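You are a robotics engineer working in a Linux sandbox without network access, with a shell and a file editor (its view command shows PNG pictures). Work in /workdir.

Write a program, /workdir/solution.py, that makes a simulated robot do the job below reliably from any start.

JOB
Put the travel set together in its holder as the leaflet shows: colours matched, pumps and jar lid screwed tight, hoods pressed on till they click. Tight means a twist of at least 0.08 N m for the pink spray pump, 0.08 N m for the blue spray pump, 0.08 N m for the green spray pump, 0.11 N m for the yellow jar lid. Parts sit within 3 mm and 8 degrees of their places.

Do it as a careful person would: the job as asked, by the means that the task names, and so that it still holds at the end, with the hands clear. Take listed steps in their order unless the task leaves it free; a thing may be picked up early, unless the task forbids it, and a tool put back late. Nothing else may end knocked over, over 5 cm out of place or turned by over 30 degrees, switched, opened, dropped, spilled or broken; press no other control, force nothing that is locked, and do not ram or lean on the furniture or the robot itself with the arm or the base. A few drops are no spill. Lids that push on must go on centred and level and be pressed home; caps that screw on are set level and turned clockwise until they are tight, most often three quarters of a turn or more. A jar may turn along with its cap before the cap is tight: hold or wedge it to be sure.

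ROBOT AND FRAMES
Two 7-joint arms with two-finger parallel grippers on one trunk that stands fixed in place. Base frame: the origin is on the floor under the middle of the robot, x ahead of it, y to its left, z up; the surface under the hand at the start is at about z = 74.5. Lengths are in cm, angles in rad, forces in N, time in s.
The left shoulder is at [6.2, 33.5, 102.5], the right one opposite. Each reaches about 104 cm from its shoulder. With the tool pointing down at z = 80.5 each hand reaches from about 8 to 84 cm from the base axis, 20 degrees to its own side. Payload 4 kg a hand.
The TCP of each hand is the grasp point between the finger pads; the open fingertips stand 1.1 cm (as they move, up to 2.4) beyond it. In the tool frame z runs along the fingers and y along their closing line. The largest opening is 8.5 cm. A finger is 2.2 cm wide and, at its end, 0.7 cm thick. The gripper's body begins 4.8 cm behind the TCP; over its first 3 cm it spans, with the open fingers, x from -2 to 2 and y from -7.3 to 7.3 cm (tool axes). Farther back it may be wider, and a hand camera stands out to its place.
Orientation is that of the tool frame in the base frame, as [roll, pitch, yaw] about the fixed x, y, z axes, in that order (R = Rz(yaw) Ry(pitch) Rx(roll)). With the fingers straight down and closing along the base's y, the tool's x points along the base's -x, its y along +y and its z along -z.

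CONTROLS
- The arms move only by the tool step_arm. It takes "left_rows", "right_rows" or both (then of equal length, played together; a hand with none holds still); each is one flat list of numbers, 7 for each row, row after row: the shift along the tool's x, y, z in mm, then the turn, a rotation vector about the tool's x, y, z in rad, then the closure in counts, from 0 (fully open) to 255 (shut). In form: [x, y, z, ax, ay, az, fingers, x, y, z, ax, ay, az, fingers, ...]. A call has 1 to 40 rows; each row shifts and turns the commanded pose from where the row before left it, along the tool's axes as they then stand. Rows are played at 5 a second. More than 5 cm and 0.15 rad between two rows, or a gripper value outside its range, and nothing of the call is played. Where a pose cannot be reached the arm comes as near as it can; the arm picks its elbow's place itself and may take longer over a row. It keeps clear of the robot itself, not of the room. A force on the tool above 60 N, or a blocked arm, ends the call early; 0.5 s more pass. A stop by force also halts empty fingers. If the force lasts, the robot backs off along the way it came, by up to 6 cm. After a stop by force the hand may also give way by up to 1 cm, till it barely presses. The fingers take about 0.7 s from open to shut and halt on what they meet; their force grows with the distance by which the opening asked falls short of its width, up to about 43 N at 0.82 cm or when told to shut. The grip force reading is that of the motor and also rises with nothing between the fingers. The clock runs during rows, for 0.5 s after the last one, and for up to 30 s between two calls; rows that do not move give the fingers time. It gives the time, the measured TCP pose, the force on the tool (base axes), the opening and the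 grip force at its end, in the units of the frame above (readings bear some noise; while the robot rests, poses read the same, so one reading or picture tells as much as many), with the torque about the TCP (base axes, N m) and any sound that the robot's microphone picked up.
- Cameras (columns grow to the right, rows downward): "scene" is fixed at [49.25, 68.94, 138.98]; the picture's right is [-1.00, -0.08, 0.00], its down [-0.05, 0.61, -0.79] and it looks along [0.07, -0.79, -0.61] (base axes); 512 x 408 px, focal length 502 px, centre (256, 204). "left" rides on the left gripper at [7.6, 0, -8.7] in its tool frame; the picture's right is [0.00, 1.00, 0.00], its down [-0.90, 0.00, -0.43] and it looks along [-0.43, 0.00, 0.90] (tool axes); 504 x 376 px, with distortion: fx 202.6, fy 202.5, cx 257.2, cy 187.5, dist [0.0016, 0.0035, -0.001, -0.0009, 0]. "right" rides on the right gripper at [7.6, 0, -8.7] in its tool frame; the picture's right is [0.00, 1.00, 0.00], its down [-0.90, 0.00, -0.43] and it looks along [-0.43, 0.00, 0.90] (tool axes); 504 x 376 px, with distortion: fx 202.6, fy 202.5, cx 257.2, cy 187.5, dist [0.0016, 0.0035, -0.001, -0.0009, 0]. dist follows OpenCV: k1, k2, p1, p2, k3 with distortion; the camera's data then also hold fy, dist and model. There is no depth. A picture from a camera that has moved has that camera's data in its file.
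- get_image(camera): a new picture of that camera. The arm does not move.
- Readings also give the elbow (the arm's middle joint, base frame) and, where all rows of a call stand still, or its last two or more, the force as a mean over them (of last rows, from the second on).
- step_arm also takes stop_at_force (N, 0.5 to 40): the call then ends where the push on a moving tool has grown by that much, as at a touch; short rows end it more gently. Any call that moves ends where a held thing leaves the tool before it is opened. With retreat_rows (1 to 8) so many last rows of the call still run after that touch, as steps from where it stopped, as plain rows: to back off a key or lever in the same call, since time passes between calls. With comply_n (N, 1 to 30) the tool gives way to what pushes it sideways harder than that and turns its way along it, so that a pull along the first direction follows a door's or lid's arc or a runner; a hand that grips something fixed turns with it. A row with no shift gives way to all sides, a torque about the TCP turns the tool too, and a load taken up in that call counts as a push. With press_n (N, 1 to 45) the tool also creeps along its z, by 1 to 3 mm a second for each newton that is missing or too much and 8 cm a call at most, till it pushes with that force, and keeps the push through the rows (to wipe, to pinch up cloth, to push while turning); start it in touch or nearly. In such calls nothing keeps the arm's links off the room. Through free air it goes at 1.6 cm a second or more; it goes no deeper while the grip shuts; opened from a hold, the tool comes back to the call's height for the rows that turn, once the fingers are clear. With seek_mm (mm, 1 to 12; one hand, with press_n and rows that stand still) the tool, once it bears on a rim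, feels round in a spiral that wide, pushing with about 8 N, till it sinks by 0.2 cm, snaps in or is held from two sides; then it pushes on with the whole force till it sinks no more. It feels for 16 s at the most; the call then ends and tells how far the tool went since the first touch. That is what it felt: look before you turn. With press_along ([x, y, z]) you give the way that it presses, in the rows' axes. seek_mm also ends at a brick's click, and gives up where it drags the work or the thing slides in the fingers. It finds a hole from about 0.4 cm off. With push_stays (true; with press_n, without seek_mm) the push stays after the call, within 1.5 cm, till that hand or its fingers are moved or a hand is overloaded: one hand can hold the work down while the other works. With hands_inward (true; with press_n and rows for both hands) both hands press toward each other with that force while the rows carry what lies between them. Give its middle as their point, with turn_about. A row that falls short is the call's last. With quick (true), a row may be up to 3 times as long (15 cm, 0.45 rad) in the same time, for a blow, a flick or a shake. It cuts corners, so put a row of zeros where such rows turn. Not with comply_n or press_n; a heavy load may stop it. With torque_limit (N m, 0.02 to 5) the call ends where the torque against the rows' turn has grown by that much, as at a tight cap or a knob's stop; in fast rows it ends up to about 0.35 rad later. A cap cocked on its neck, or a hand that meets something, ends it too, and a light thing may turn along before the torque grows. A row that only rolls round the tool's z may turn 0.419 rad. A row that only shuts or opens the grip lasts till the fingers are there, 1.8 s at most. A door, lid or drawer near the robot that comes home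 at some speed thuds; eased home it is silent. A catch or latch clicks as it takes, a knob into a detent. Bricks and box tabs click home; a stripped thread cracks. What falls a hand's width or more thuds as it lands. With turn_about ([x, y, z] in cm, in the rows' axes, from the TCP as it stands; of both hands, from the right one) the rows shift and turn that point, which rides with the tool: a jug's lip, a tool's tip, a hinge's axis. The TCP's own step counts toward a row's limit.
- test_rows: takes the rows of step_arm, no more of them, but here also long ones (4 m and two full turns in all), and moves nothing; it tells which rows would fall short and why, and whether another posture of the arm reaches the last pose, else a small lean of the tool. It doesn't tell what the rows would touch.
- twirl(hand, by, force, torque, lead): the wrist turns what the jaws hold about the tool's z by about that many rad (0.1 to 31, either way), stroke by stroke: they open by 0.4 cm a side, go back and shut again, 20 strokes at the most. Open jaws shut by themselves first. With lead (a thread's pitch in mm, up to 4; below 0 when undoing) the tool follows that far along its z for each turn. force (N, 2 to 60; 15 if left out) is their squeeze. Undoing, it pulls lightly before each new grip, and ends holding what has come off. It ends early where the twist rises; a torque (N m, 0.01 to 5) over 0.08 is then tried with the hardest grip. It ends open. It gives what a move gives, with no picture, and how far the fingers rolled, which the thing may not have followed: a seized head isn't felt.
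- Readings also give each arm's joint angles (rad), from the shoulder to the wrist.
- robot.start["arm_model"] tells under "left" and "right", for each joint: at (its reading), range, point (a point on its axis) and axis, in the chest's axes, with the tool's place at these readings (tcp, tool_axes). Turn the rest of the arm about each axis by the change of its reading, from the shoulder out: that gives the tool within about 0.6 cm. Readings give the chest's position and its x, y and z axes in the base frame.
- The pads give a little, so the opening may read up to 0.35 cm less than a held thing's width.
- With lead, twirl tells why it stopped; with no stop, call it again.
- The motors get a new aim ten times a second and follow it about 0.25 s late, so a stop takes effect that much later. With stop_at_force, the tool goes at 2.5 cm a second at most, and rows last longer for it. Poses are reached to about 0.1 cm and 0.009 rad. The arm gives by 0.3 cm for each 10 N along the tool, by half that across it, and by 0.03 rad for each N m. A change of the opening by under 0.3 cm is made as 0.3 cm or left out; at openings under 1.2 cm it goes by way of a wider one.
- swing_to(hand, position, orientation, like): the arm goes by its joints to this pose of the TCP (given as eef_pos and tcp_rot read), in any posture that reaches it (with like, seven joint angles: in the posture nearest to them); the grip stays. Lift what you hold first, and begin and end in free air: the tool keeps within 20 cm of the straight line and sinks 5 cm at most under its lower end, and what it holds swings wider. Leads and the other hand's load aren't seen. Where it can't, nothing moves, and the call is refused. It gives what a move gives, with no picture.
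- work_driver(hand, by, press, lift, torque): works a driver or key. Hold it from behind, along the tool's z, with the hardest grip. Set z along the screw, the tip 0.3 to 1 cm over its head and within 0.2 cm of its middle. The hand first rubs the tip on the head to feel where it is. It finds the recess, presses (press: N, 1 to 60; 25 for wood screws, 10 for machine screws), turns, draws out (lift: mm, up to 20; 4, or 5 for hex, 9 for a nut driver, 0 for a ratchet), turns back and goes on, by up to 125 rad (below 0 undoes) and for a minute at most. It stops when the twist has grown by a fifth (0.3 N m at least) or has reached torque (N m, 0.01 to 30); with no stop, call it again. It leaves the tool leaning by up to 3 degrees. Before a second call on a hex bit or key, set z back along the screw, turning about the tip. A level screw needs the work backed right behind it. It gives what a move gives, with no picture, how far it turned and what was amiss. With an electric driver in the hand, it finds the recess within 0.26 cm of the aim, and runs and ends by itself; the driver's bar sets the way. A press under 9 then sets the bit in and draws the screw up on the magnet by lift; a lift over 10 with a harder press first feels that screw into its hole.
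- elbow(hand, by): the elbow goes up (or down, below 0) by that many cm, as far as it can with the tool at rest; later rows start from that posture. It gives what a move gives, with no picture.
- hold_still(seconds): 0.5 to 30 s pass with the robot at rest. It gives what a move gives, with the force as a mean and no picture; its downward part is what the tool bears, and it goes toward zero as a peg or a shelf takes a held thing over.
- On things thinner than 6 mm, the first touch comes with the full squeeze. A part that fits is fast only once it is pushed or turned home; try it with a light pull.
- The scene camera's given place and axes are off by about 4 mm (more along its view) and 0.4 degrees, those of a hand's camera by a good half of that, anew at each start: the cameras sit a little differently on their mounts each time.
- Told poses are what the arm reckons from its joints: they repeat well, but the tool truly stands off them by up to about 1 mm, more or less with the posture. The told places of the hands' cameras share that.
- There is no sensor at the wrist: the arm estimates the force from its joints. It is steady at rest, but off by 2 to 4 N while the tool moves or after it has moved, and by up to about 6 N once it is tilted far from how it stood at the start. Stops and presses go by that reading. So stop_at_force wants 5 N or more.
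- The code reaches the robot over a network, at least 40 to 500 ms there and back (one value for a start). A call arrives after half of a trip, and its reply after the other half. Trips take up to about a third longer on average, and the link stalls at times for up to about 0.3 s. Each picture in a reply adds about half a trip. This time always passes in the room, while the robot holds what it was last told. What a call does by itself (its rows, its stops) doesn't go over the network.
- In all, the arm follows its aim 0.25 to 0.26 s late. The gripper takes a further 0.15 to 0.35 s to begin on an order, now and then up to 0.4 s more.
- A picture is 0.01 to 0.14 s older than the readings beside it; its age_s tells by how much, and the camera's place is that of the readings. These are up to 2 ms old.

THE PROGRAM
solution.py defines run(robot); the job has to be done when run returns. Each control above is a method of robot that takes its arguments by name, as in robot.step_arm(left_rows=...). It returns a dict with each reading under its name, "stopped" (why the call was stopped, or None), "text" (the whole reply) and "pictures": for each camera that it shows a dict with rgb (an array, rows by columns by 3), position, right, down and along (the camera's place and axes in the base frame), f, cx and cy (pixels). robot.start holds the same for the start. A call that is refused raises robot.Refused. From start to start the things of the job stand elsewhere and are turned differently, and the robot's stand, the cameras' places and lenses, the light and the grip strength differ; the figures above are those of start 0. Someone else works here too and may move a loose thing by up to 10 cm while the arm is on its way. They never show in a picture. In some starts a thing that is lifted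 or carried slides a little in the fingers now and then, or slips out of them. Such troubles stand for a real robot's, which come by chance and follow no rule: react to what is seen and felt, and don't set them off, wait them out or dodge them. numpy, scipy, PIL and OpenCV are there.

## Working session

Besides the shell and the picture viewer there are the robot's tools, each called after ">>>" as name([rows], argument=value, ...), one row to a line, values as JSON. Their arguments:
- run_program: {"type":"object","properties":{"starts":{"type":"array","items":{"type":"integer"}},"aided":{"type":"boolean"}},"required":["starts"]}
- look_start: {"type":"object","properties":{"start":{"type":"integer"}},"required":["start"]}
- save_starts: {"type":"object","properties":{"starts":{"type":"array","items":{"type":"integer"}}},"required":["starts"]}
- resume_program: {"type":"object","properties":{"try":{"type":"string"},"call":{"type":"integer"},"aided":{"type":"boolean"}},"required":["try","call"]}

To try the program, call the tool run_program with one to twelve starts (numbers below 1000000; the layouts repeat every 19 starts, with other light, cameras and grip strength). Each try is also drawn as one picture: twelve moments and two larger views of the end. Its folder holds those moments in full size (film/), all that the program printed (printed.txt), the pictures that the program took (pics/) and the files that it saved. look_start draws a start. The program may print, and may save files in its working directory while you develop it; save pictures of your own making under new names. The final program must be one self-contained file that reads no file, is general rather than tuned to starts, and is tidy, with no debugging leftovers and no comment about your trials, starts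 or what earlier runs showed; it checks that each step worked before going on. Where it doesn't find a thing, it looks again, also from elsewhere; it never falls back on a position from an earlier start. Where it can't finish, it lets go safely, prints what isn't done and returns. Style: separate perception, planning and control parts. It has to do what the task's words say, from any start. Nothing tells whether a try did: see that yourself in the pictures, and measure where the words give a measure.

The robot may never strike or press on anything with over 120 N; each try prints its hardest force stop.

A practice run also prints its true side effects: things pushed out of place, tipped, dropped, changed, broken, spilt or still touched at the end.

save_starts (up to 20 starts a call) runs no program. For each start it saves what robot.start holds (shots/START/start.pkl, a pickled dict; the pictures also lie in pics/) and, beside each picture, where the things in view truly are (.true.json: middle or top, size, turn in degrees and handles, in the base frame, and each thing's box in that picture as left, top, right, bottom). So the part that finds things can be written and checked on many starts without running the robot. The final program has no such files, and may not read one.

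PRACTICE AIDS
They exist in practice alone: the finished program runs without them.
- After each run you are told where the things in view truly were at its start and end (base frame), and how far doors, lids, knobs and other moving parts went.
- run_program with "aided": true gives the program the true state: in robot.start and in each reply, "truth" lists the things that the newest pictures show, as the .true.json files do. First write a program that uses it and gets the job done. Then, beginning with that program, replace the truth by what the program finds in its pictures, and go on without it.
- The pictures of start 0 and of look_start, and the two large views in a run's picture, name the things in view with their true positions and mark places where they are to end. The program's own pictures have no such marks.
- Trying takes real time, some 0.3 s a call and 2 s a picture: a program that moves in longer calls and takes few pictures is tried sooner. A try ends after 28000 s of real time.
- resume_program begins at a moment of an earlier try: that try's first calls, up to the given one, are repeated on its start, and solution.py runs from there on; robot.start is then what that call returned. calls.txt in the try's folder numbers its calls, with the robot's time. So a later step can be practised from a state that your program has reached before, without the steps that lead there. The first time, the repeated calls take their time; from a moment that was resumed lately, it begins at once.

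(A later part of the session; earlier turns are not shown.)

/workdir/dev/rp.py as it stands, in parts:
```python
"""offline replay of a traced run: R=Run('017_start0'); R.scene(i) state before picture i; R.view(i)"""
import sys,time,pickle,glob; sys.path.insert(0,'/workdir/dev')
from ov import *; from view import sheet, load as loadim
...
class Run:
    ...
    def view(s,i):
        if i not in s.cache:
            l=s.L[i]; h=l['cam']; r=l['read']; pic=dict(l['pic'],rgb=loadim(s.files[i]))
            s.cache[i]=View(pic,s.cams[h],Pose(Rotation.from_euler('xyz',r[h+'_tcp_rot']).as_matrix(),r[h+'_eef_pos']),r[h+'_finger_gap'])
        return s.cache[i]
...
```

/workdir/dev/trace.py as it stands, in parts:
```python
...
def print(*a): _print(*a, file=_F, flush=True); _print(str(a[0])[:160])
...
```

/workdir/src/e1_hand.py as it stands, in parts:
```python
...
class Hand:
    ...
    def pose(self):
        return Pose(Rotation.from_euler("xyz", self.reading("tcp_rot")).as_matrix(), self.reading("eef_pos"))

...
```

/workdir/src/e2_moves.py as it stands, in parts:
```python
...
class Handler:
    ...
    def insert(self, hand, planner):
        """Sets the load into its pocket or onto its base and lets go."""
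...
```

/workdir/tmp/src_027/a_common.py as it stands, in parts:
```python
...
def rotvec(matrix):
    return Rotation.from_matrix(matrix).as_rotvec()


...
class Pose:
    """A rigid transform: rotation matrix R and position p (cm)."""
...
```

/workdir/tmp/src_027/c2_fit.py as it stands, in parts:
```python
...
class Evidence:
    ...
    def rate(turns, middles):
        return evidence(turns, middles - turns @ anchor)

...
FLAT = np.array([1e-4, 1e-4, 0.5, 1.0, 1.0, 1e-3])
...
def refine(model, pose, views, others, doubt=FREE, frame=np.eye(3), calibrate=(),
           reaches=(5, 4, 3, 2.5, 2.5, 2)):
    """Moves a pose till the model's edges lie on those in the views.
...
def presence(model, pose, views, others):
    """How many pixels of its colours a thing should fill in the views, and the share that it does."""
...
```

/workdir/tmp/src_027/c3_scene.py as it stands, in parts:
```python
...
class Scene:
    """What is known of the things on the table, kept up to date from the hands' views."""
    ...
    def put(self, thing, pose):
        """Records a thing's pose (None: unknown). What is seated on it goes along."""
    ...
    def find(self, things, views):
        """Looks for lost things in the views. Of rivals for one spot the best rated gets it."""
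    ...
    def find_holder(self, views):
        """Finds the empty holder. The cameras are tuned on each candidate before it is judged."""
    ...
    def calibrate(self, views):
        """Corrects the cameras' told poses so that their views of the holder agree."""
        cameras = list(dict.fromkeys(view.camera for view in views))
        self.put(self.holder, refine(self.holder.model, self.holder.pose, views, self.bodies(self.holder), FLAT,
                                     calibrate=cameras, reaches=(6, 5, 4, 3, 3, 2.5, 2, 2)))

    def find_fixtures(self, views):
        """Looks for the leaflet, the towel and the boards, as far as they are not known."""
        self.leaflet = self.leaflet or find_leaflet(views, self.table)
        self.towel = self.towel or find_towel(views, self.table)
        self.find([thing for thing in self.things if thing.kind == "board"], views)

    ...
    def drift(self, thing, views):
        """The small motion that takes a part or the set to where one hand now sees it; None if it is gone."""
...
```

```bash
cd /workdir && head -c 5000 runs/029_start137/trace.txt | sed 's/np.float64//g; s/array//g' | cut -c1-220; ls runs/029_start137; cat src/c1_view.py
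```

```text
  88.8 #74     drift holder None 
  88.8 #74 stock leaflet ['pink bottle', 'blue bottle', 'green bottle', 'yellow jar', 'yellow lid'] [(([-0.09, -0.14,  0.54]), ([-0.3 , -0.32, -0.01])), (([ 0.02,  0.14, -0.2 ]), ([ 0.43,  0.  , -0.32]))] cpu 48
  88.8 #74 == pink bottle 0.0
 190.4 #136   !! setback the pink bottle is nowhere to be seen ['run', 'run', 'assemble', 'advance', 'bring', 'locate']
pink bottle: the pink bottle is nowhere to be seen
 203.2 #145   set  blue bottle LOOSE UNFAST 
 203.2 #145 == blue bottle 0.0
 270.4 #209   !! setback the blue bottle is nowhere to be seen ['run', 'run', 'assemble', 'advance', 'bring', 'locate']
blue bottle: the blue bottle is nowhere to be seen
 285.5 #218   set  green bottle LOOSE UNFAST 
 285.5 #218 == green bottle 0.0
 352.8 #282   !! setback the green bottle is nowhere to be seen ['run', 'run', 'assemble', 'advance', 'bring', 'locate']
green bottle: the green bottle is nowhere to be seen
 362.9 #291   set  pink bottle LOOSE UNFAST 
 362.9 #291 == pink bottle 0.6
 438.6 #355   !! setback the pink bottle is nowhere to be seen ['run', 'run', 'assemble', 'advance', 'bring', 'locate']
pink bottle: the pink bottle is nowhere to be seen
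 450.8 #364   set  blue bottle LOOSE UNFAST 
 450.8 #364 == blue bottle 0.6
 519.8 #428   !! setback the blue bottle is nowhere to be seen ['run', 'run', 'assemble', 'advance', 'bring', 'locate']
blue bottle: the blue bottle is nowhere to be seen
 530.1 #437   set  green bottle LOOSE UNFAST 
 530.1 #437 == green bottle 0.6
 603.1 #501   !! setback the green bottle is nowhere to be seen ['run', 'run', 'assemble', 'advance', 'bring', 'locate']
green bottle: the green bottle is nowhere to be seen
 618.7 #510   set  pink bottle LOOSE UNFAST 
 618.7 #510 == pink bottle 1.2
 694.6 #574   !! setback the pink bottle is nowhere to be seen ['run', 'run', 'assemble', 'advance', 'bring', 'locate']
pink bottle: the pink bottle is nowhere to be seen
 709.5 #583   set  blue bottle LOOSE UNFAST 
 709.5 #583 == blue bottle 1.2
 784.0 #647   !! setback the blue bottle is nowhere to be seen ['run', 'run', 'assemble', 'advance', 'bring', 'locate']
blue bottle: the blue bottle is nowhere to be seen
 804.0 #656   set  green bottle LOOSE UNFAST 
 804.0 #656 == green bottle 1.2
 871.8 #720   !! setback the green bottle is nowhere to be seen ['run', 'run', 'assemble', 'advance', 'bring', 'locate']
green bottle: the green bottle is nowhere to be seen
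 882.1 #729   set  pink bottle LOOSE UNFAST 
 882.1 #729 == pink bottle 1.7999999999999998
 952.4 #793   !! setback the pink bottle is nowhere to be seen ['run', 'run', 'assemble', 'advance', 'bring', 'locate']
pink bottle: the pink bottle is nowhere to be seen
 968.2 #802   set  blue bottle LOOSE UNFAST 
 968.2 #802 == blue bottle 1.7999999999999998
1041.0 #866   !! setback the blue bottle is nowhere to be seen ['run', 'run', 'assemble', 'advance', 'bring', 'locate']
blue bottle: the blue bottle is nowhere to be seen
1052.6 #875   set  green bottle LOOSE UNFAST 
1052.6 #875 == green bottle 1.7999999999999998
1118.3 #939   !! setback the green bottle is nowhere to be seen ['run', 'run', 'assemble', 'advance', 'bring', 'locate']
green bottle: the green bottle is nowhere to be seen
1131.0 #948   set  pink bottle LOOSE UNFAST 
1131.0 #948 == pink bottle 2.4
1207.7 #1012   !! setback the pink bottle is nowhere to be seen ['run', 'run', 'assemble', 'advance', 'bring', 'locate']
pink bottle: the pink bottle is nowhere to be seen
1224.9 #1021   set  blue bottle LOOSE UNFAST 
1224.9 #1021 == blue bottle 2.4
1294.5 #1085   !! setback the blue bottle is nowhere to be seen ['run', 'run', 'assemble', 'advance', 'bring', 'locate']
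blue bottle: the blue bottle is nowhere to be seen
1306.7 #1094   set  green bottle LOOSE UNFAST 
1306.7 #1094 == green bottle 2.4
1372.8 #1158   !! setback the green bottle is nowhere to be seen ['run', 'run', 'assemble', 'advance', 'bring', 'locate']
green bottle: the green bottle is nowhere to be seen
1383.7 #1167   set  pink bottle LOOSE UNFAST 
1383.7 #1167 == pink bottle 3.0
1460.2 #1231   !! setback the pink bottle is nowhere to be seen ['run', 'run', 'assemble', 'advance', 'bring', 'locate']
pink bottle: the pink bottle is nowhere to be seen
1476.6 #1240   set  blue bottle LOOSE UNFAST 
1476.6 #1240 == blue bottle 3.0
1550.1 #1304   !! setback the blue bottle is nowhere to be seen ['run', 'run', 'assemble', 'advance', 'bring', 'locate']
blue bottle: the blue bottle is nowhere to be seen
1560.8 #1313   set  green bottle LOOSE UNFAST 
1560.8 #1313 == green bottle 3.0
1625.8 #1377   !! setback the green bottle is nowhere to be seen ['run', 'run', 'assemble', 'advance', 'bring', 'locate']
green bottle: the green bottle is nowhere to be seen
1638.0 #1386   set  pink bottle LOOSE UNFAST 
1638.0 #1386 == pink bottle 3.5999999999999996
1715.6 #1450   !! setback the pink bottle is nowhere to be seen ['run', 'run', 'assemble', 'advance', 'bring', 'locate']
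pink bottle: the pink bottle 
calls.txt
film
film.png
log.pkl
pics
printed.txt
solution.py
trace.txt
# ======================================================================== perception: pictures

OPPONENT = np.array([[1, -1, 0] / np.sqrt(2), [1, 1, -2] / np.sqrt(6)], np.float32)
HUES = [(WOOD, 50, 80, 0.15), (YELLOW, 71, 95, 0.33), (YELLOW, 67, 95, 0.46),
        (PINK, -25, 41, 0.14), (GREEN, 103, 192, 0.13), (TEAL, 195, 226, 0.2),
        (BLUE, 226, 260, 0.17)]
TINTS = np.zeros((TEAL + 1, 3))
TINTS[PINK:] = [heading(hue)[:2] @ OPPONENT for hue in np.radians([5, 240, 170, 78, 65, 212])]


def white_balanced(rgb):
    """The picture with the most common near-grey made neutral."""
    pixels = rgb[::4, ::4].reshape(-1, 3) + 1.0
    pixels = pixels[(pixels.mean(1) > 60) & (pixels.max(1) < 250)]
    tints, grey = np.log(pixels / pixels.mean(1, keepdims=True)), np.zeros(3)
    for radius in (0.2, 0.12, 0.08, 0.05):
        near = np.linalg.norm(tints - grey, axis=1) < radius
        if near.sum() > 100:
            grey = np.median(tints[near], axis=0)
    return np.clip(rgb / np.exp(grey), 0, 255).astype(np.uint8)


def classify(rgb):
    """The paint of each pixel, by hue and saturation."""
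    smooth = cv2.GaussianBlur(rgb.astype(np.float32), (0, 0), 0.7)
    light = smooth.mean(2)
    chroma = smooth @ OPPONENT.T / (light[..., None] + 3)
    hue = np.degrees(np.arctan2(chroma[..., 1], chroma[..., 0]))
    saturation = np.linalg.norm(chroma, axis=2)
    paints = np.where(light < 30, BLACK, WHITE).astype(np.uint8)
    for paint, first, last, least in HUES:
        paints[((hue - first) % 360 < last - first) & (saturation > least)
               & (saturation * light > 6)] = paint
    return paints


class Camera:
    """A hand's camera. The correction takes its told pose to its true one."""

    def __init__(self):
        self.correction = Pose()


class View:
    """An undistorted picture with its camera, and the hand that took it."""

    def __init__(self, picture, camera, tool, gap):
        self.camera, self.tool = camera, tool
        self.told = Pose(np.column_stack([picture[k] for k in ("right", "down", "along")]),
                         picture["position"])
        self.lens = np.array([[picture["f"], 0, picture["cx"]],
                              [0, picture.get("fy", picture["f"]), picture["cy"]], [0, 0, 1]])
        rgb = cv2.undistort(picture["rgb"], self.lens, np.array(picture.get("dist", [0.0] * 5)))
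        self.rgb = white_balanced(rgb)
        self.paints = classify(self.rgb)
        self.size = np.array(self.paints.shape[::-1])
        self.paints[:3], self.paints[-3:], self.paints[:, :3], self.paints[:, -3:] = (NOTHING,) * 4
        self.paints = self.without(hand_shape(gap, fingers_only=True), tool).paints

    def without(self, shape, pose):
        """The view with what this body covers left out."""
        coarse = self.size // 4
        _, paints = cast([(shape, pose)], self.pose.p, self.rays(pixel_grid((0, 0), coarse) * 4 + 1.5))
        hidden = (paints != NOTHING).reshape(coarse[::-1]).astype(np.uint8) * 255
        hidden = cv2.resize(hidden, tuple(self.size), interpolation=cv2.INTER_LINEAR) > 64
        view = copy.copy(self)
        view.paints = self.paints * (cv2.dilate(hidden.astype(np.uint8), np.ones((5, 5))) == 0)
        return view

    def from_tool(self):
        """The same view in the frame of the tool that took it."""
        view = copy.copy(self)
        view.told, view.tool = self.tool.inverse() @ self.told, Pose()
        return view

    @property
    def pose(self):
        return self.told @ self.camera.correction

    def project(self, points):
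        seen = self.pose.local(points) @ self.lens.T
        return seen[..., :2] / np.maximum(seen[..., 2:], 1e-3)

    def rays(self, pixels):
        plane = (pixels - self.lens[:2, 2]) / np.diag(self.lens)[:2]
        return unit(np.concatenate([plane, np.ones_like(plane[..., :1])], -1)) @ self.pose.R.T

    def paints_at(self, pixels):
        column, row = np.moveaxis(np.clip(np.rint(pixels), 0, self.size - 1).astype(int), -1, 0)
        return self.paints[row, column]

    def sees(self, points):
        return self.paints_at(self.project(points)) != NOTHING

    def scale_at(self, point):
        """Pixels per cm."""
        return self.lens[0, 0] / np.linalg.norm(point - self.pose.p)

    def standing_out(self, way, width):
        """By what factor (as a logarithm) pixels differ from what lies around a feature that wide."""
        blue = np.log(cv2.GaussianBlur(self.rgb[..., 2].astype(np.float32), (0, 0), 0.7) + 15)
        return cv2.morphologyEx(blue, way, np.ones((2 * int(width / 2) + 3,) * 2, np.uint8))

    def streaks(self, width):
        """How much each pixel looks like part of a thin white tube (0 to 1)."""
        bright, dark = (self.standing_out(way, width) for way in (cv2.MORPH_TOPHAT, cv2.MORPH_BLACKHAT))
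        return np.clip((bright + 0.7 * dark - 0.04) / 0.2, 0, 1) * (self.paints == WHITE)

    def hollows(self, width):
        """How much each pixel looks like part of a dark opening (-1 to 1)."""
        return np.clip((self.standing_out(cv2.MORPH_BLACKHAT, 1.2 * width) - 0.35) / 0.3, -1, 1)


def pixel_grid(corner, size):
    return np.stack(np.meshgrid(np.arange(size[0]), np.arange(size[1])), -1).reshape(-1, 2) + corner


def sample(image, pixels):
    """Bilinear lookup at a 2-D array of pixel positions."""
    return cv2.remap(image, pixels.astype(np.float32), None, cv2.INTER_LINEAR)


def cast(bodies, eye, rays):
    """Depth and paint of what each ray meets first among (shape, pose) pairs."""
    depths, paints = np.full(len(rays), np.inf), np.full(len(rays), NOTHING)
    for shape, pose in bodies:
        middle = pose.apply(shape.middle) - eye
        near = np.flatnonzero(middle @ middle - np.maximum(rays @ middle, 0) ** 2 < shape.radius ** 2)
        if len(near):
            depth, paint = shape.cast(pose.local(eye), rays[near] @ pose.R)
            nearer = depth < depths[near]
            depths[near[nearer]], paints[near[nearer]] = depth[nearer], paint[nearer]
    return depths, paints
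```

```bash
cd /workdir && cat > tmp/c137.py <<'EOF'
import sys; sys.path.insert(0,'/workdir/dev')
from rp import *
R=Run(sys.argv[1])
n=[l['n'] for l in R.L[:26]]; print(n, [l['cam'][0] for l in R.L[:26]])
views=[R.view(i) for i in range(14)]; close=[R.view(i) for i in range(14,22)]
def cs(): return [ (np.degrees(rotvec(c.correction.R)).round(2).tolist(), c.correction.p.round(2).tolist()) for c in R.cams.values()]
S=Scene(); S.find_holder(views); print('first',S.holder.pose.p,np.degrees(S.holder.pose.yaw),cs())
for h in ('left','right'):
    vs=[v for v in close if v.camera is R.cams[h]]
    p=refine(S.holder.model,S.holder.pose,vs,[],FLAT)
    print(h,p.p-S.holder.pose.p,S.rate(S.holder,S.holder.pose,vs),S.rate(S.holder,p,vs),presence(S.holder.model,p,vs,[]))
print('drift',S.drift(S.holder,close))
S.find_fixtures(views)
S.calibrate(close+views); print('second',S.holder.pose.p,np.degrees(S.holder.pose.yaw),cs())
print([round(S.rate(S.holder,S.holder.pose,[v]),2) for v in close])
S.calibrate(close+views); print('third',S.holder.pose.p,np.degrees(S.holder.pose.yaw),cs())
print([round(S.rate(S.holder,S.holder.pose,[v]),2) for v in close])
S.find(S.parts,views); print([t.name for t in S.things if t.pose is None])
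for c in R.cams.values(): c.correction=Pose()
S.calibrate(close+views); print('reset',S.holder.pose.p,np.degrees(S.holder.pose.yaw),cs())
print([round(S.rate(S.holder,S.holder.pose,[v]),2) for v in close])
for t in S.parts: S.put(t,None)
S.find(S.parts,views); print([t.name for t in S.things if t.pose is None])
EOF
python tmp/c137.py 029_start137; grep -h "stock" runs/029_*/trace.txt runs/027_*/trace.txt | sed 's/np.float64//g; s/array//g; s/  */ /g' | cut -c1-220
```

```text
[7, 10, 13, 16, 19, 22, 25, 30, 33, 36, 39, 42, 45, 48, 51, 54, 57, 60, 65, 68, 71, 74, 77, 80, 83, 86] ['l', 'l', 'l', 'l', 'l', 'l', 'l', 'r', 'r', 'r', 'r', 'r', 'r', 'r', 'r', 'r', 'r', 'r', 'l', 'l', 'l', 'l', 'l', 'l', 'l', 'l']
first [33.92 -3.09 74.5 ] -91.11518726967205 [([-0.09, -0.14, 0.54], [-0.3, -0.32, -0.01]), ([0.02, 0.14, -0.2], [0.43, 0.0, -0.32])]
left [ 0.06 -0.1   0.  ] 0.45842992481410283 0.5086105045914624 (np.float64(1531.307715912517), np.float64(0.46379898052846025))
right [ 0.08 -0.   -0.  ] 1.5615000587639742 1.723589644478186 (np.float64(1542.1969847117773), np.float64(0.9956437372275055))
drift None
second [34.01 -3.1  74.5 ] -91.24174430124854 [([0.1, 0.11, 0.08], [0.08, 0.12, -0.76]), ([-0.16, 0.25, -0.07], [0.36, -0.08, -0.3])]
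[np.float64(1.74), np.float64(1.78), np.float64(1.74), np.float64(1.5), np.float64(1.75), np.float64(1.79), np.float64(1.74), np.float64(1.7)]
third [34.01 -3.1  74.5 ] -91.24080691200844 [([0.1, 0.11, 0.08], [0.08, 0.12, -0.76]), ([-0.16, 0.26, -0.07], [0.36, -0.08, -0.3])]
[np.float64(1.74), np.float64(1.78), np.float64(1.74), np.float64(1.5), np.float64(1.75), np.float64(1.79), np.float64(1.74), np.float64(1.7)]
['pink pump']
reset [34.01 -3.1  74.5 ] -91.24075637759908 [([0.1, 0.11, 0.08], [0.08, 0.12, -0.76]), ([-0.16, 0.26, -0.07], [0.35, -0.08, -0.3])]
[np.float64(1.74), np.float64(1.78), np.float64(1.74), np.float64(1.5), np.float64(1.75), np.float64(1.79), np.float64(1.74), np.float64(1.7)]
[]
 76.9 #74 stock leaflet [] [(([-0.25, 0.04, 0.49]), ([ 0.05, -0.22, 0.49])), (([0.06, 0.09, 0.25]), ([-0.11, 0.09, 0.35]))] cpu 40
 98.2 #74 stock leaflet [] [(([-0.15, -0.05, 0.03]), ([ 0.29, -0.14, 0.29])), (([-0.19, 0.12, 0.02]), ([0.13, 0.35, 0.28]))] cpu 56
 95.9 #74 stock leaflet ['blue bottle'] [(([ 0.2 , -0.04, -0.01]), ([0.23, 0. , 0.32])), (([-0.27, 0.12, 0. ]), ([ 0.17, -0.09, -0.26]))] cpu 47
 77.8 #74 stock leaflet ['yellow jar'] [(([-0.25, 0.18, -0.05]), ([ 0.13, -0. , -0.29])), (([-0.27, -0.11, -0.48]), ([ 0.05, 0.26, -0.06]))] cpu 53
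 90.6 #74 stock leaflet ['blue pump'] [(([0.11, 0.18, 0.07]), ([-0.06, -0.06, -0.38])), (([-0.03, 0.05, 0.16]), ([-0.08, 0.09, 0.02]))] cpu 56
 113.4 #74 stock leaflet ['green hood'] [(([0.17, 0.07, 0.07]), ([-0.12, 0.04, -0.44])), (([ 0.11, 0.15, -0.11]), ([-0.01, 0.23, -0.21]))] cpu 49
 85.6 #74 stock leaflet [] [(([-0.17, -0.3 , 0.11]), ([0.27, 0.11, 0.18])), (([-0.29, -0.06, 0.12]), ([ 0.04, 0.01, -0.41]))] cpu 57
 93.0 #74 stock leaflet ['blue bottle'] [(([-0.5 , 0.17, 0.3 ]), ([ 0.05, -0.22, 0.26])), (([ 0.19, -0.05, -0.16]), ([0.01, 0.26, 0.38]))] cpu 51
 96.6 #74 stock leaflet [] [(([-0.17, -0.23, 0.06]), ([ 0.11, -0.12, -0.07])), (([-0.12, -0.07, -0.19]), ([-0.11, 0.07, 0.03]))] cpu 48
 92.6 #74 stock leaflet [] [(([-0.25, 0.03, -0.28]), ([ 0.05, 0.1 , -0.41])), (([-0.06, -0.14, 0.1 ]), ([0.07, 0.25, 0.12]))] cpu 50
 88.8 #74 stock leaflet ['pink bottle', 'blue bottle', 'green bottle', 'yellow jar', 'yellow lid'] [(([-0.09, -0.14, 0.54]), ([-0.3 , -0.32, -0.01])), (([ 0.02, 0.14, -0.2 ]), ([ 0.43, 0. , -0.32]))] cpu 48
 88.2 #75 stock leaflet [] [(([-0.03, 0.17, -0.28]), ([ 0.01, 0.03, -0.22])), (([ 0.04, -0.24, 0.05]), ([-0.29, 0.18, -0.34]))] cpu 54
 84.6 #74 stock leaflet [] [(([ 0.16, 0.02, -0.15]), ([-0.06, 0.06, 0.19])), (([-0.36, -0.01, -0.07]), ([0.25, 0.06, 0.07]))] cpu 58
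 80.8 #74 stock leaflet [] [(([-0.01, 0.04, -0.24]), ([ 0.26, 0.07, -0.16])), (([-0.06, 0.1 , 0.05]), ([ 0.44, 0.22, -0.54]))] cpu 46
 102.0 #74 stock leaflet [] [(([-0.06, -0.13, 0.14]), ([-0.03, -0.19, -0.52])), (([-0.09, 0.25, -0.14]), ([-0.04, -0.22, -0.33]))] cpu 61
 113.1 #74 stock leaflet [] [(([ 0.23, -0.06, 0.09]), ([ 0.26, -0.15, -0.37])), (([0.1 , 0.05, 0.02]), ([0.08, 0. , 0.07]))] cpu 60
 110.3 #74 stock leaflet ['pink hood'] [(([-0.58, 0.41, -0.23]), ([-0.04, -0.02, 0.01])), (([-0.28, 0.06, -0.28]), ([-0.09, -0.07, 0.38]))] cpu 58
 94.6 #74 stock leaflet [] [(([-0.21, -0.37, -0. ]), ([-0.01, 0.04, -0.42])), (([0.06, 0.17, 0.08]), ([-0.03, -0. , 0.44]))] cpu 56
 98.9 #74 stock leaflet [] [(([-0.05, -0.02, -0.2 ]), ([0.05, 0.01, 0.12])), (([ 0.13, -0.15, -0.15]), ([0.14, 0.22, 0.33]))] cpu 58
 104.8 #74 stock leaflet ['blue bottle'] [(([-0.1 , 0.1 , 0.06]), ([-0.02, 0.08, 0.1 ])), (([-0.22, -0.08, 0.26]), ([-0.01, 0.02, -0.28]))] cpu 57
 114.8 #74 stock leaflet ['blue pump'] [(([ 0.06, -0.02, -0.03]), ([-0.11, -0.17, 0.03])), (([ 0.35, -0.16, -0.43]), ([-0.01, 0.2 , -0.13]))] cpu 51
 97.6 #74 stock leaflet [] [(([-0.4 , 0.09, 0.06]), ([-0.17, -0.11, 0.14])), (([-0.27, 0.31, -0.09]), ([ 0.05, 0.22, -0.22]))] cpu 54
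 84.7 #74 stock leaflet [] [(([0.11, 0.09, 0.01]), ([-0.07, -0.01, -0.32])), (([-0.16, 0.25, 0.05]), ([-0.02, 0. , 0.03]))] cpu 53
 92.4 #74 stock leaflet [] [(([-0.18, 0.06, 0.22]), ([-0.13, 0.1 , 0.46])), (([-0.23, -0.15, 0.01]), ([-0.08, 0.05, -0.46]))] cpu 57
```

```bash
cd /workdir && cat src/e2_moves.py src/e1_hand.py
```

```text
# ======================================================================== control: handling things

SWING_STAGE = 0.5
TOUCH_FORCE = 6.0
TWIST_FORCE = 13.0
SNUG_TORQUE, PROOF_TORQUE = 0.25, 0.42
SNAP_FORCES = (15.0, 25.0, 35.0, 45.0)
# Along the pads, where a part may have slid, and across them.
FEELING_SPOTS = np.array([(0, 0)] + [(way * along, way * across) for along, across in (
    (0.17, 0), (0, 0.17), (0.34, 0), (0.22, 0.2), (0.22, -0.2), (0.52, 0), (0.7, 0)) for way in (1, -1)])


class Handler:
    """Carries out planned moves with one hand at a time, checking each by sight and touch."""

    def __init__(self, robot, scene):
        readings = dict(robot.start)
        self.scene, self.hands = scene, [Hand(robot, side, readings) for side in ("left", "right")]

    def travel(self, hand, tool, *onward):
        """Takes the tool up and across to a pose, or as near above it as is safe, in a posture that reaches on."""
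        hand.mind_elbow()
        outline, brisk = hand.outline, hand.load is None
        start, goal = (cruising(self.scene, pose, outline) for pose in (hand.pose, tool))
        for route in routes(self.scene, hand.kinematics, hand.joints, start, goal, outline):
            if hand.can_follow(route + [tool, *onward]):
                return hand.follow([start], route, brisk=brisk)
        final = hand.kinematics.solve(goal)[0]
        if final is None:
            raise Setback(f"the {hand.side} hand cannot reach there")
        hand.follow([start], [aloft(hand.kinematics, start)], brisk=brisk)
        for joints in np.linspace(hand.joints, final, int(np.abs(final - hand.joints).max() / SWING_STAGE) + 2)[1:]:
            hand.swing(aloft(hand.kinematics, hand.kinematics.forward(joints)), joints)
        hand.follow([goal], brisk=brisk)

    def park(self, hand):
        if not hand.parked:
            self.travel(hand, parking_pose(hand.kinematics.outward))
            hand.parked = True

    def go(self, hand, tool, *onward):
        """Travels with one hand after the other one has made way."""
        for other in self.hands:
            if other is not hand:
                self.park(other)
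        hand.parked = False
        self.travel(hand, tool, *onward)

    def past_load(self, hand, view):
        return view.without(hand.load.model.shape, view.tool @ hand.grip.held) if hand.load else view

    def views_from(self, hand, tools):
        """Views from those of the tool poses that the hand gets to."""
        views, load = [], hand.load
        if not load:
            hand.opening = hand.OPEN
        for tool in tools:
            try:
                self.go(hand, tool)
                views.append(self.past_load(hand, hand.look()))
            except Setback:
                if hand.load is not load:
                    raise
        return views

    def sight(self, thing, views):
        """The correction for a pose near a thing, from the hand's latest views of it.

        A thing that was missed at this place before, and then found here after all, is only hidden by glare.
        """
        drift = self.scene.drift(thing, views)
        if drift is None and (thing.missed_at is None or np.linalg.norm(thing.centre - thing.missed_at) > 0.5):
            thing.missed_at = thing.centre
            self.scene.put(thing, None)
            raise Setback(f"the {thing.name} is no longer where it was")
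        return drift or Pose()

    def pick(self, part, transfer):
        hand, width = transfer.hand, transfer.grip.width
        hand.opening = transfer.opening
        self.go(hand, stood_off(transfer.tool), transfer.tool)
        views = [hand.look()]
        hand.approach(stood_off(self.sight(part, views) @ transfer.tool))
        views.append(hand.look())
        drift = self.sight(part, views)
        pose, tool = drift @ part.pose, drift @ transfer.tool
        hand.settle(stood_off(tool))
        try:
            hand.approach(tool)
            hand.shut_on(width)
        except Setback:
            self.withdraw(hand)
            raise
        hand.load, hand.load_seen_from = part, hand.pose
        hand.grip = Grip(centred(part, hand.pose.inverse() @ pose, width), width)
        self.scene.put(part, None)
        self.withdraw(hand)
        self.check_load(hand, hand.look())

    def withdraw(self, hand):
        """Leaves the things the way that the hand came in."""
        knee = stood_off(hand.pose)
        hand.follow([hand.pose.toward(knee, 0.25)], [knee, cruising(self.scene, knee, hand.outline)])

    def check_load(self, hand, view):
        """Updates how the load lies in the fingers. Tells whether it has slid."""
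        held = self.scene.slid_pose(hand.load, hand.grip.held, view, hand.load_seen_from)
        hand.load_seen_from = view.tool
        if held is not None:
            hand.grip = Grip(centred(hand.load, held, hand.grip.width), hand.grip.width)
        return held is not None

    def bring_over(self, hand, planner, pose, seating):
        """Takes the load above a place, anew if it slides on the way. Returns its pose there and a view."""
        for _ in range(4):
            variant = planner.best_pose(hand, hand.grip, pose, seating)[1]
            if variant is None:
                break
            self.go(hand, variant @ hand.grip.held.inverse())
            view = hand.look()
            if not self.check_load(hand, view):
                return variant, self.past_load(hand, view)
        raise Setback(f"the {hand.load.name} cannot be put there as it is held")

    def insert(self, hand, planner):
        """Sets the load into its pocket or onto its base and lets go."""
        scene, part = self.scene, hand.load
        base = scene.base_of(part)
        place, view = self.bring_over(hand, planner, scene.goal(part), True)
        clearance = base.pose.p[2] + base.model.shape.high[2] + 0.7 - place.p[2] - part.model.shape.low[2]
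        hand.approach((self.sight(scene.holder, [view]) @ place @ hand.grip.held.inverse()).shifted(Z * clearance))
        near = hand.look()
        self.check_load(hand, near)
        tool = self.sight(scene.holder, [view, self.past_load(hand, near)]) @ place @ hand.grip.held.inverse()
        hand.sounds = ""
        self.feel_in(hand, tool, clearance, FITS[part.kind].slack)
        self.let_go(hand)
        scene.seat(part, place)
        self.withdraw(hand)

    def feel_in(self, hand, tool, clearance, slack):
        """Lowers the load to a pose, trying spots around it as long as it lands on a rim."""
        across = unit(tool.R[:, 1] * (1, 1, 0))
        pattern = FEELING_SPOTS @ [np.cross(across, Z), across]
        spots, rim = pattern, np.inf
        hand.settle(tool.shifted(Z * clearance))
        while hand.touch(tool.shifted(spots[0] - 1.2 * Z), TOUCH_FORCE, expected=rim):
            height = hand.pose.p[2]
            if height < tool.p[2] + slack:
                return
            if height < rim - 2.0 < np.inf:
                spots = spots[0] + 0.6 * pattern
            spots, rim = spots[1:], height if height < rim - 2.0 else max(rim, height)
            if not len(spots):
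                break
            hand.follow([hand.pose.shifted(Z * (rim + 0.3 - height))],
                        [tool.shifted(spots[0] + Z * (rim + 0.3 - tool.p[2]))])
        raise Setback(f"the {hand.load.name} did not go in")

    def let_go(self, hand):
        hand.open(hand.grip.width + RELEASE_MARGIN)

    def set_down(self, hand, planner, rest):
        """Puts the load down at a free spot."""
        place, _ = self.bring_over(hand, planner, rest, False)
        hand.approach((place @ hand.grip.held.inverse()).shifted(2.5 * Z))
        self.lower(hand, 3.7)

    def lower(self, hand, depth):
        """Lets the load down till it touches, and leaves it there."""
        hand.touch(hand.pose.shifted(-Z * depth), TOUCH_FORCE)
        part, pose = hand.load, hand.pose @ hand.grip.held
        self.let_go(hand)
        self.scene.put(part, pose)
        self.withdraw(hand)

    def hover(self, thing, hand, tool, opening, clearance):
        """Brings the empty hand to just above a pose at a thing. Returns that pose as now seen."""
        hand.opening = opening
        self.go(hand, tool)
        tool = self.sight(thing, [hand.look()]) @ tool
        hand.approach(tool.shifted(Z * clearance))
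        hand.settle(tool.shifted(Z * clearance))
        return tool

    def drag(self, part, hand, tool, shift):
        """Rolls or slides a part a short way under the shut fingertips."""
        tool = self.hover(part, hand, tool, 0.0, 0.9)
        if hand.touch(tool.shifted(-Z), TOUCH_FORCE):
            pressing = hand.pose.shifted(-0.12 * Z)
            hand.play(paced([hand.pose, pressing, pressing.shifted(shift)], 0.15, 0.05))
            self.scene.put(part, part.pose.shifted(shift / 2))
        self.withdraw(hand)

    def screw(self, cap, hand, tool, angle, ease_first):
        """Turns a cap till the torque stops two strokes in a row, or four if that is before its thread's end."""
        width, thread = cap.model.shape.width, 2 * np.pi * FITS[cap.kind].turns
        tool = self.hover(self.scene.holder, hand, tool, width + RELEASE_MARGIN, 2.0)
        total = stops = 0
        try:
            hand.approach(tool)
            for _ in range(2 * ease_first):
                self.stroke(hand, width, tool.rolled(angle), -angle)
            while stops < (2 if total > thread + 0.3 else 4):
                if total > 1.7 * thread:
                    raise Setback(f"the {cap.name} does not get tight")
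                turned, stopped = self.stroke(hand, width, tool, angle)
                total, stops = total + max(turned, 0.1), (stops + 1) * stopped
        finally:
            self.withdraw(hand)

    def stroke(self, hand, width, start, angle):
        """Takes a cap anew and turns it, pressing so that the holder stays. Tells how far, and whether it stopped.

        The torque reading is rough, so after a stop the cap gets a short turn against a higher limit.
        """
        if not hand.is_at(start, 0.5, 0.1):
            hand.follow([hand.pose.shifted(Z)], [hand.pose.toward(start, 0.5).shifted(Z), start.shifted(Z)], brisk=True)
        hand.settle(start)
        hand.shut_on(width)
        hand.press(TWIST_FORCE, 3)
        turned, stopped = hand.twist(angle, TWIST_FORCE, SNUG_TORQUE)
        if stopped and angle > 0:
            turned += hand.twist(PROOF_TURN, TWIST_FORCE, PROOF_TORQUE)[0]
        hand.open(width + RELEASE_MARGIN)
        return turned, stopped

    def press(self, hand, tool):
        """Presses a hood down ever harder. Tells whether it clicked."""
        tool = self.hover(self.scene.holder, hand, tool, 0.0, 0.9)
        if hand.touch(tool.shifted(-Z), TOUCH_FORCE):
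            for force in SNAP_FORCES:
                if not self.heard_click():
                    hand.press(force, 6)
        self.withdraw(hand)
        return self.heard_click()

    def heard_click(self):
        return any(sound in hand.sounds for hand in self.hands for sound in ("snap", "click"))
# ======================================================================== control: one arm

class Setback(Exception):
    """A step did not go as planned. The job is taken up again from what the cameras show."""


class Hand:
    """An arm with its gripper and its camera. Both hands share one dict of the latest readings."""

    OPEN = 8.5
    MOST_ROWS = 40
    CALM, BRISK = (4.5, 0.14), (10.0, 0.32)

    def __init__(self, robot, side, readings):
        self.robot, self.side, self.readings = robot, side, readings
        chest = Pose(np.array(readings["chest axes"]).T, readings["chest position"])
        self.kinematics = Kinematics(readings["arm_model"][side], chest)
        self.camera, self.opening, self.parked = Camera(), self.OPEN, False
        self.load = self.grip = self.load_seen_from = None
        self.sounds = ""

    def reading(self, name):
        return self.readings[f"{self.side}_{name}"]

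    @property
    def pose(self):
        return Pose(Rotation.from_euler("xyz", self.reading("tcp_rot")).as_matrix(), self.reading("eef_pos"))

    @property
    def joints(self):
        return np.array(self.reading("joint angles"))

    @property
    def gap(self):
        return self.reading("finger_gap")

    @property
    def outline(self):
        return outline_with(self.load, self.grip.held) if self.load else HAND_OUTLINE

    def call(self, control, **arguments):
        try:
            reply = getattr(self.robot, control)(**arguments)
        except self.robot.Refused as refusal:
            raise Setback(f"{control} was refused: {refusal}") from refusal
        self.readings.update(reply)
        self.sounds += str(reply.get("heard") or "")
        if self.load and (self.gap < 0.3 * self.grip.width or "left the tool" in str(reply.get("stopped"))):
            self.lose_load()
        return reply

    def lose_load(self):
        part, self.load = self.load, None
        part.last_seen = np.append(self.pose.p[:2], TABLE_HEIGHT + 1.5)
        raise Setback(f"the {part.name} slipped out of the fingers")

    def look(self):
        picture = self.call("get_image", camera=self.side)["pictures"][self.side]
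        return View(picture, self.camera, self.pose, self.gap)

    def rows(self, poses):
        """The rows that take the tool through these poses, as the argument for this hand."""
        closure = int(np.clip(round((self.OPEN - self.opening) * 255 / self.OPEN), 0, 255))
        steps = [last.inverse() @ pose for last, pose in zip([self.pose] + poses, poses)]
        return {f"{self.side}_rows": [float(value) for step in steps
                                      for value in (*step.p * 10, *rotvec(step.R), closure)]}

    def play(self, poses, **options):
        """Takes the tool through closely spaced poses. Tells whether it got through without a stop."""
        for first in range(0, len(poses), self.MOST_ROWS):
            if self.call("step_arm", **self.rows(poses[first:first + self.MOST_ROWS]), **options)["stopped"]:
                return False
        return True

    def can_follow(self, path):
        poses = paced([self.pose] + path, *self.BRISK)
        return (len(poses) <= self.MOST_ROWS
                and f"{self.side} hand would fall short" not in self.call("test_rows", **self.rows(poses)))

    def follow(self, *legs, brisk=False):
        """Goes along paths through free air, halting for a moment at the end of each."""
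        poses = [self.pose]
        for leg in legs:
            steps = paced(poses[-1:] + leg, *(self.BRISK if brisk else self.CALM))
            if len(steps) > 1 or poses[-1].gap_to(leg[-1])[0] > 0.01 or leg is legs[-1]:
                poses += steps + steps[-1:]
        through = self.play(poses[1:], quick=brisk)
        if through and not self.is_at(poses[-1], 1.2, 0.08) and self.is_at(poses[-1], 3.0, 0.14):
            through = self.play(poses[-1:] * 2)
        if not through or not self.is_at(poses[-1], 1.2, 0.08):
            raise Setback(f"the {self.side} hand did not get where it was sent")

    def is_at(self, pose, distance, angle):
        return np.all(np.less(self.pose.gap_to(pose), (distance, angle)))

    def settle(self, pose):
        """A short move that ends as exactly at a pose as the readings tell."""
        for _ in range(3):
            if not self.is_at(pose, 0.03, 0.004):
                self.follow([pose])

    def swing(self, pose, joints):
        """Goes to a pose by the joints, in the posture nearest to these angles."""
        self.call("swing_to", hand=self.side, position=pose.p.tolist(), like=joints.tolist(),
                  orientation=Rotation.from_matrix(pose.R).as_euler("xyz").tolist())

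    def mind_elbow(self):
        """Raises the elbow if it has swung in close to the mast."""
        if crowding_of_mast(self.reading("elbow")) > 0:
            self.call("elbow", hand=self.side, by=20)

    def touch(self, goal, force, stride=0.2, expected=np.inf):
        """Feels its way down to a pose and tells whether something stopped it.

        The force reading is rough, so a stop counts only at an expected height or twice at the same one.
        """
        for _ in range(8):
            if self.play(paced([self.pose, goal], stride, 0.05), stop_at_force=force):
                return self.pose.p[2] > goal.p[2] + 0.3
            if abs(self.pose.p[2] - expected) < 0.12:
                break
            expected = self.pose.p[2]
        return True

    def approach(self, goal):
        """Goes to a pose close to things, and no farther than to an unexpected touch."""
        self.mind_elbow()
        if self.touch(goal, 9.0, 0.5) and not self.is_at(goal, 0.2, 0.05):
            raise Setback(f"the {self.side} hand met something on its way")
        if not self.is_at(goal, 0.4, 0.05):
            raise Setback(f"the {self.side} hand did not get where it was sent")

    def open(self, opening):
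        self.load, self.opening = None, opening
        self.play([self.pose])

    def shut_on(self, width):
        """Shuts the fingers hard and makes sure that they hold something of this width."""
        opening = self.opening
        self.open(0.0)
        if not max(width - 0.4, 0.3 * width) < self.gap < width + 0.3:
            found = self.gap
            self.open(opening)
            raise Setback(f"the fingers shut to {found:.1f} cm instead of {width:.1f} cm")

    def press(self, force, rows):
        self.play([self.pose] * rows, press_n=force)

    def twist(self, angle, force, torque):
        """Turns clockwise while pressing. Tells how far it got and whether the torque stopped it."""
        start = self.pose
        through = self.play(paced([start, start.rolled(angle)], 1.0, 0.09), press_n=force, torque_limit=torque)
        return rotvec(start.R.T @ self.pose.R)[2], not through
```

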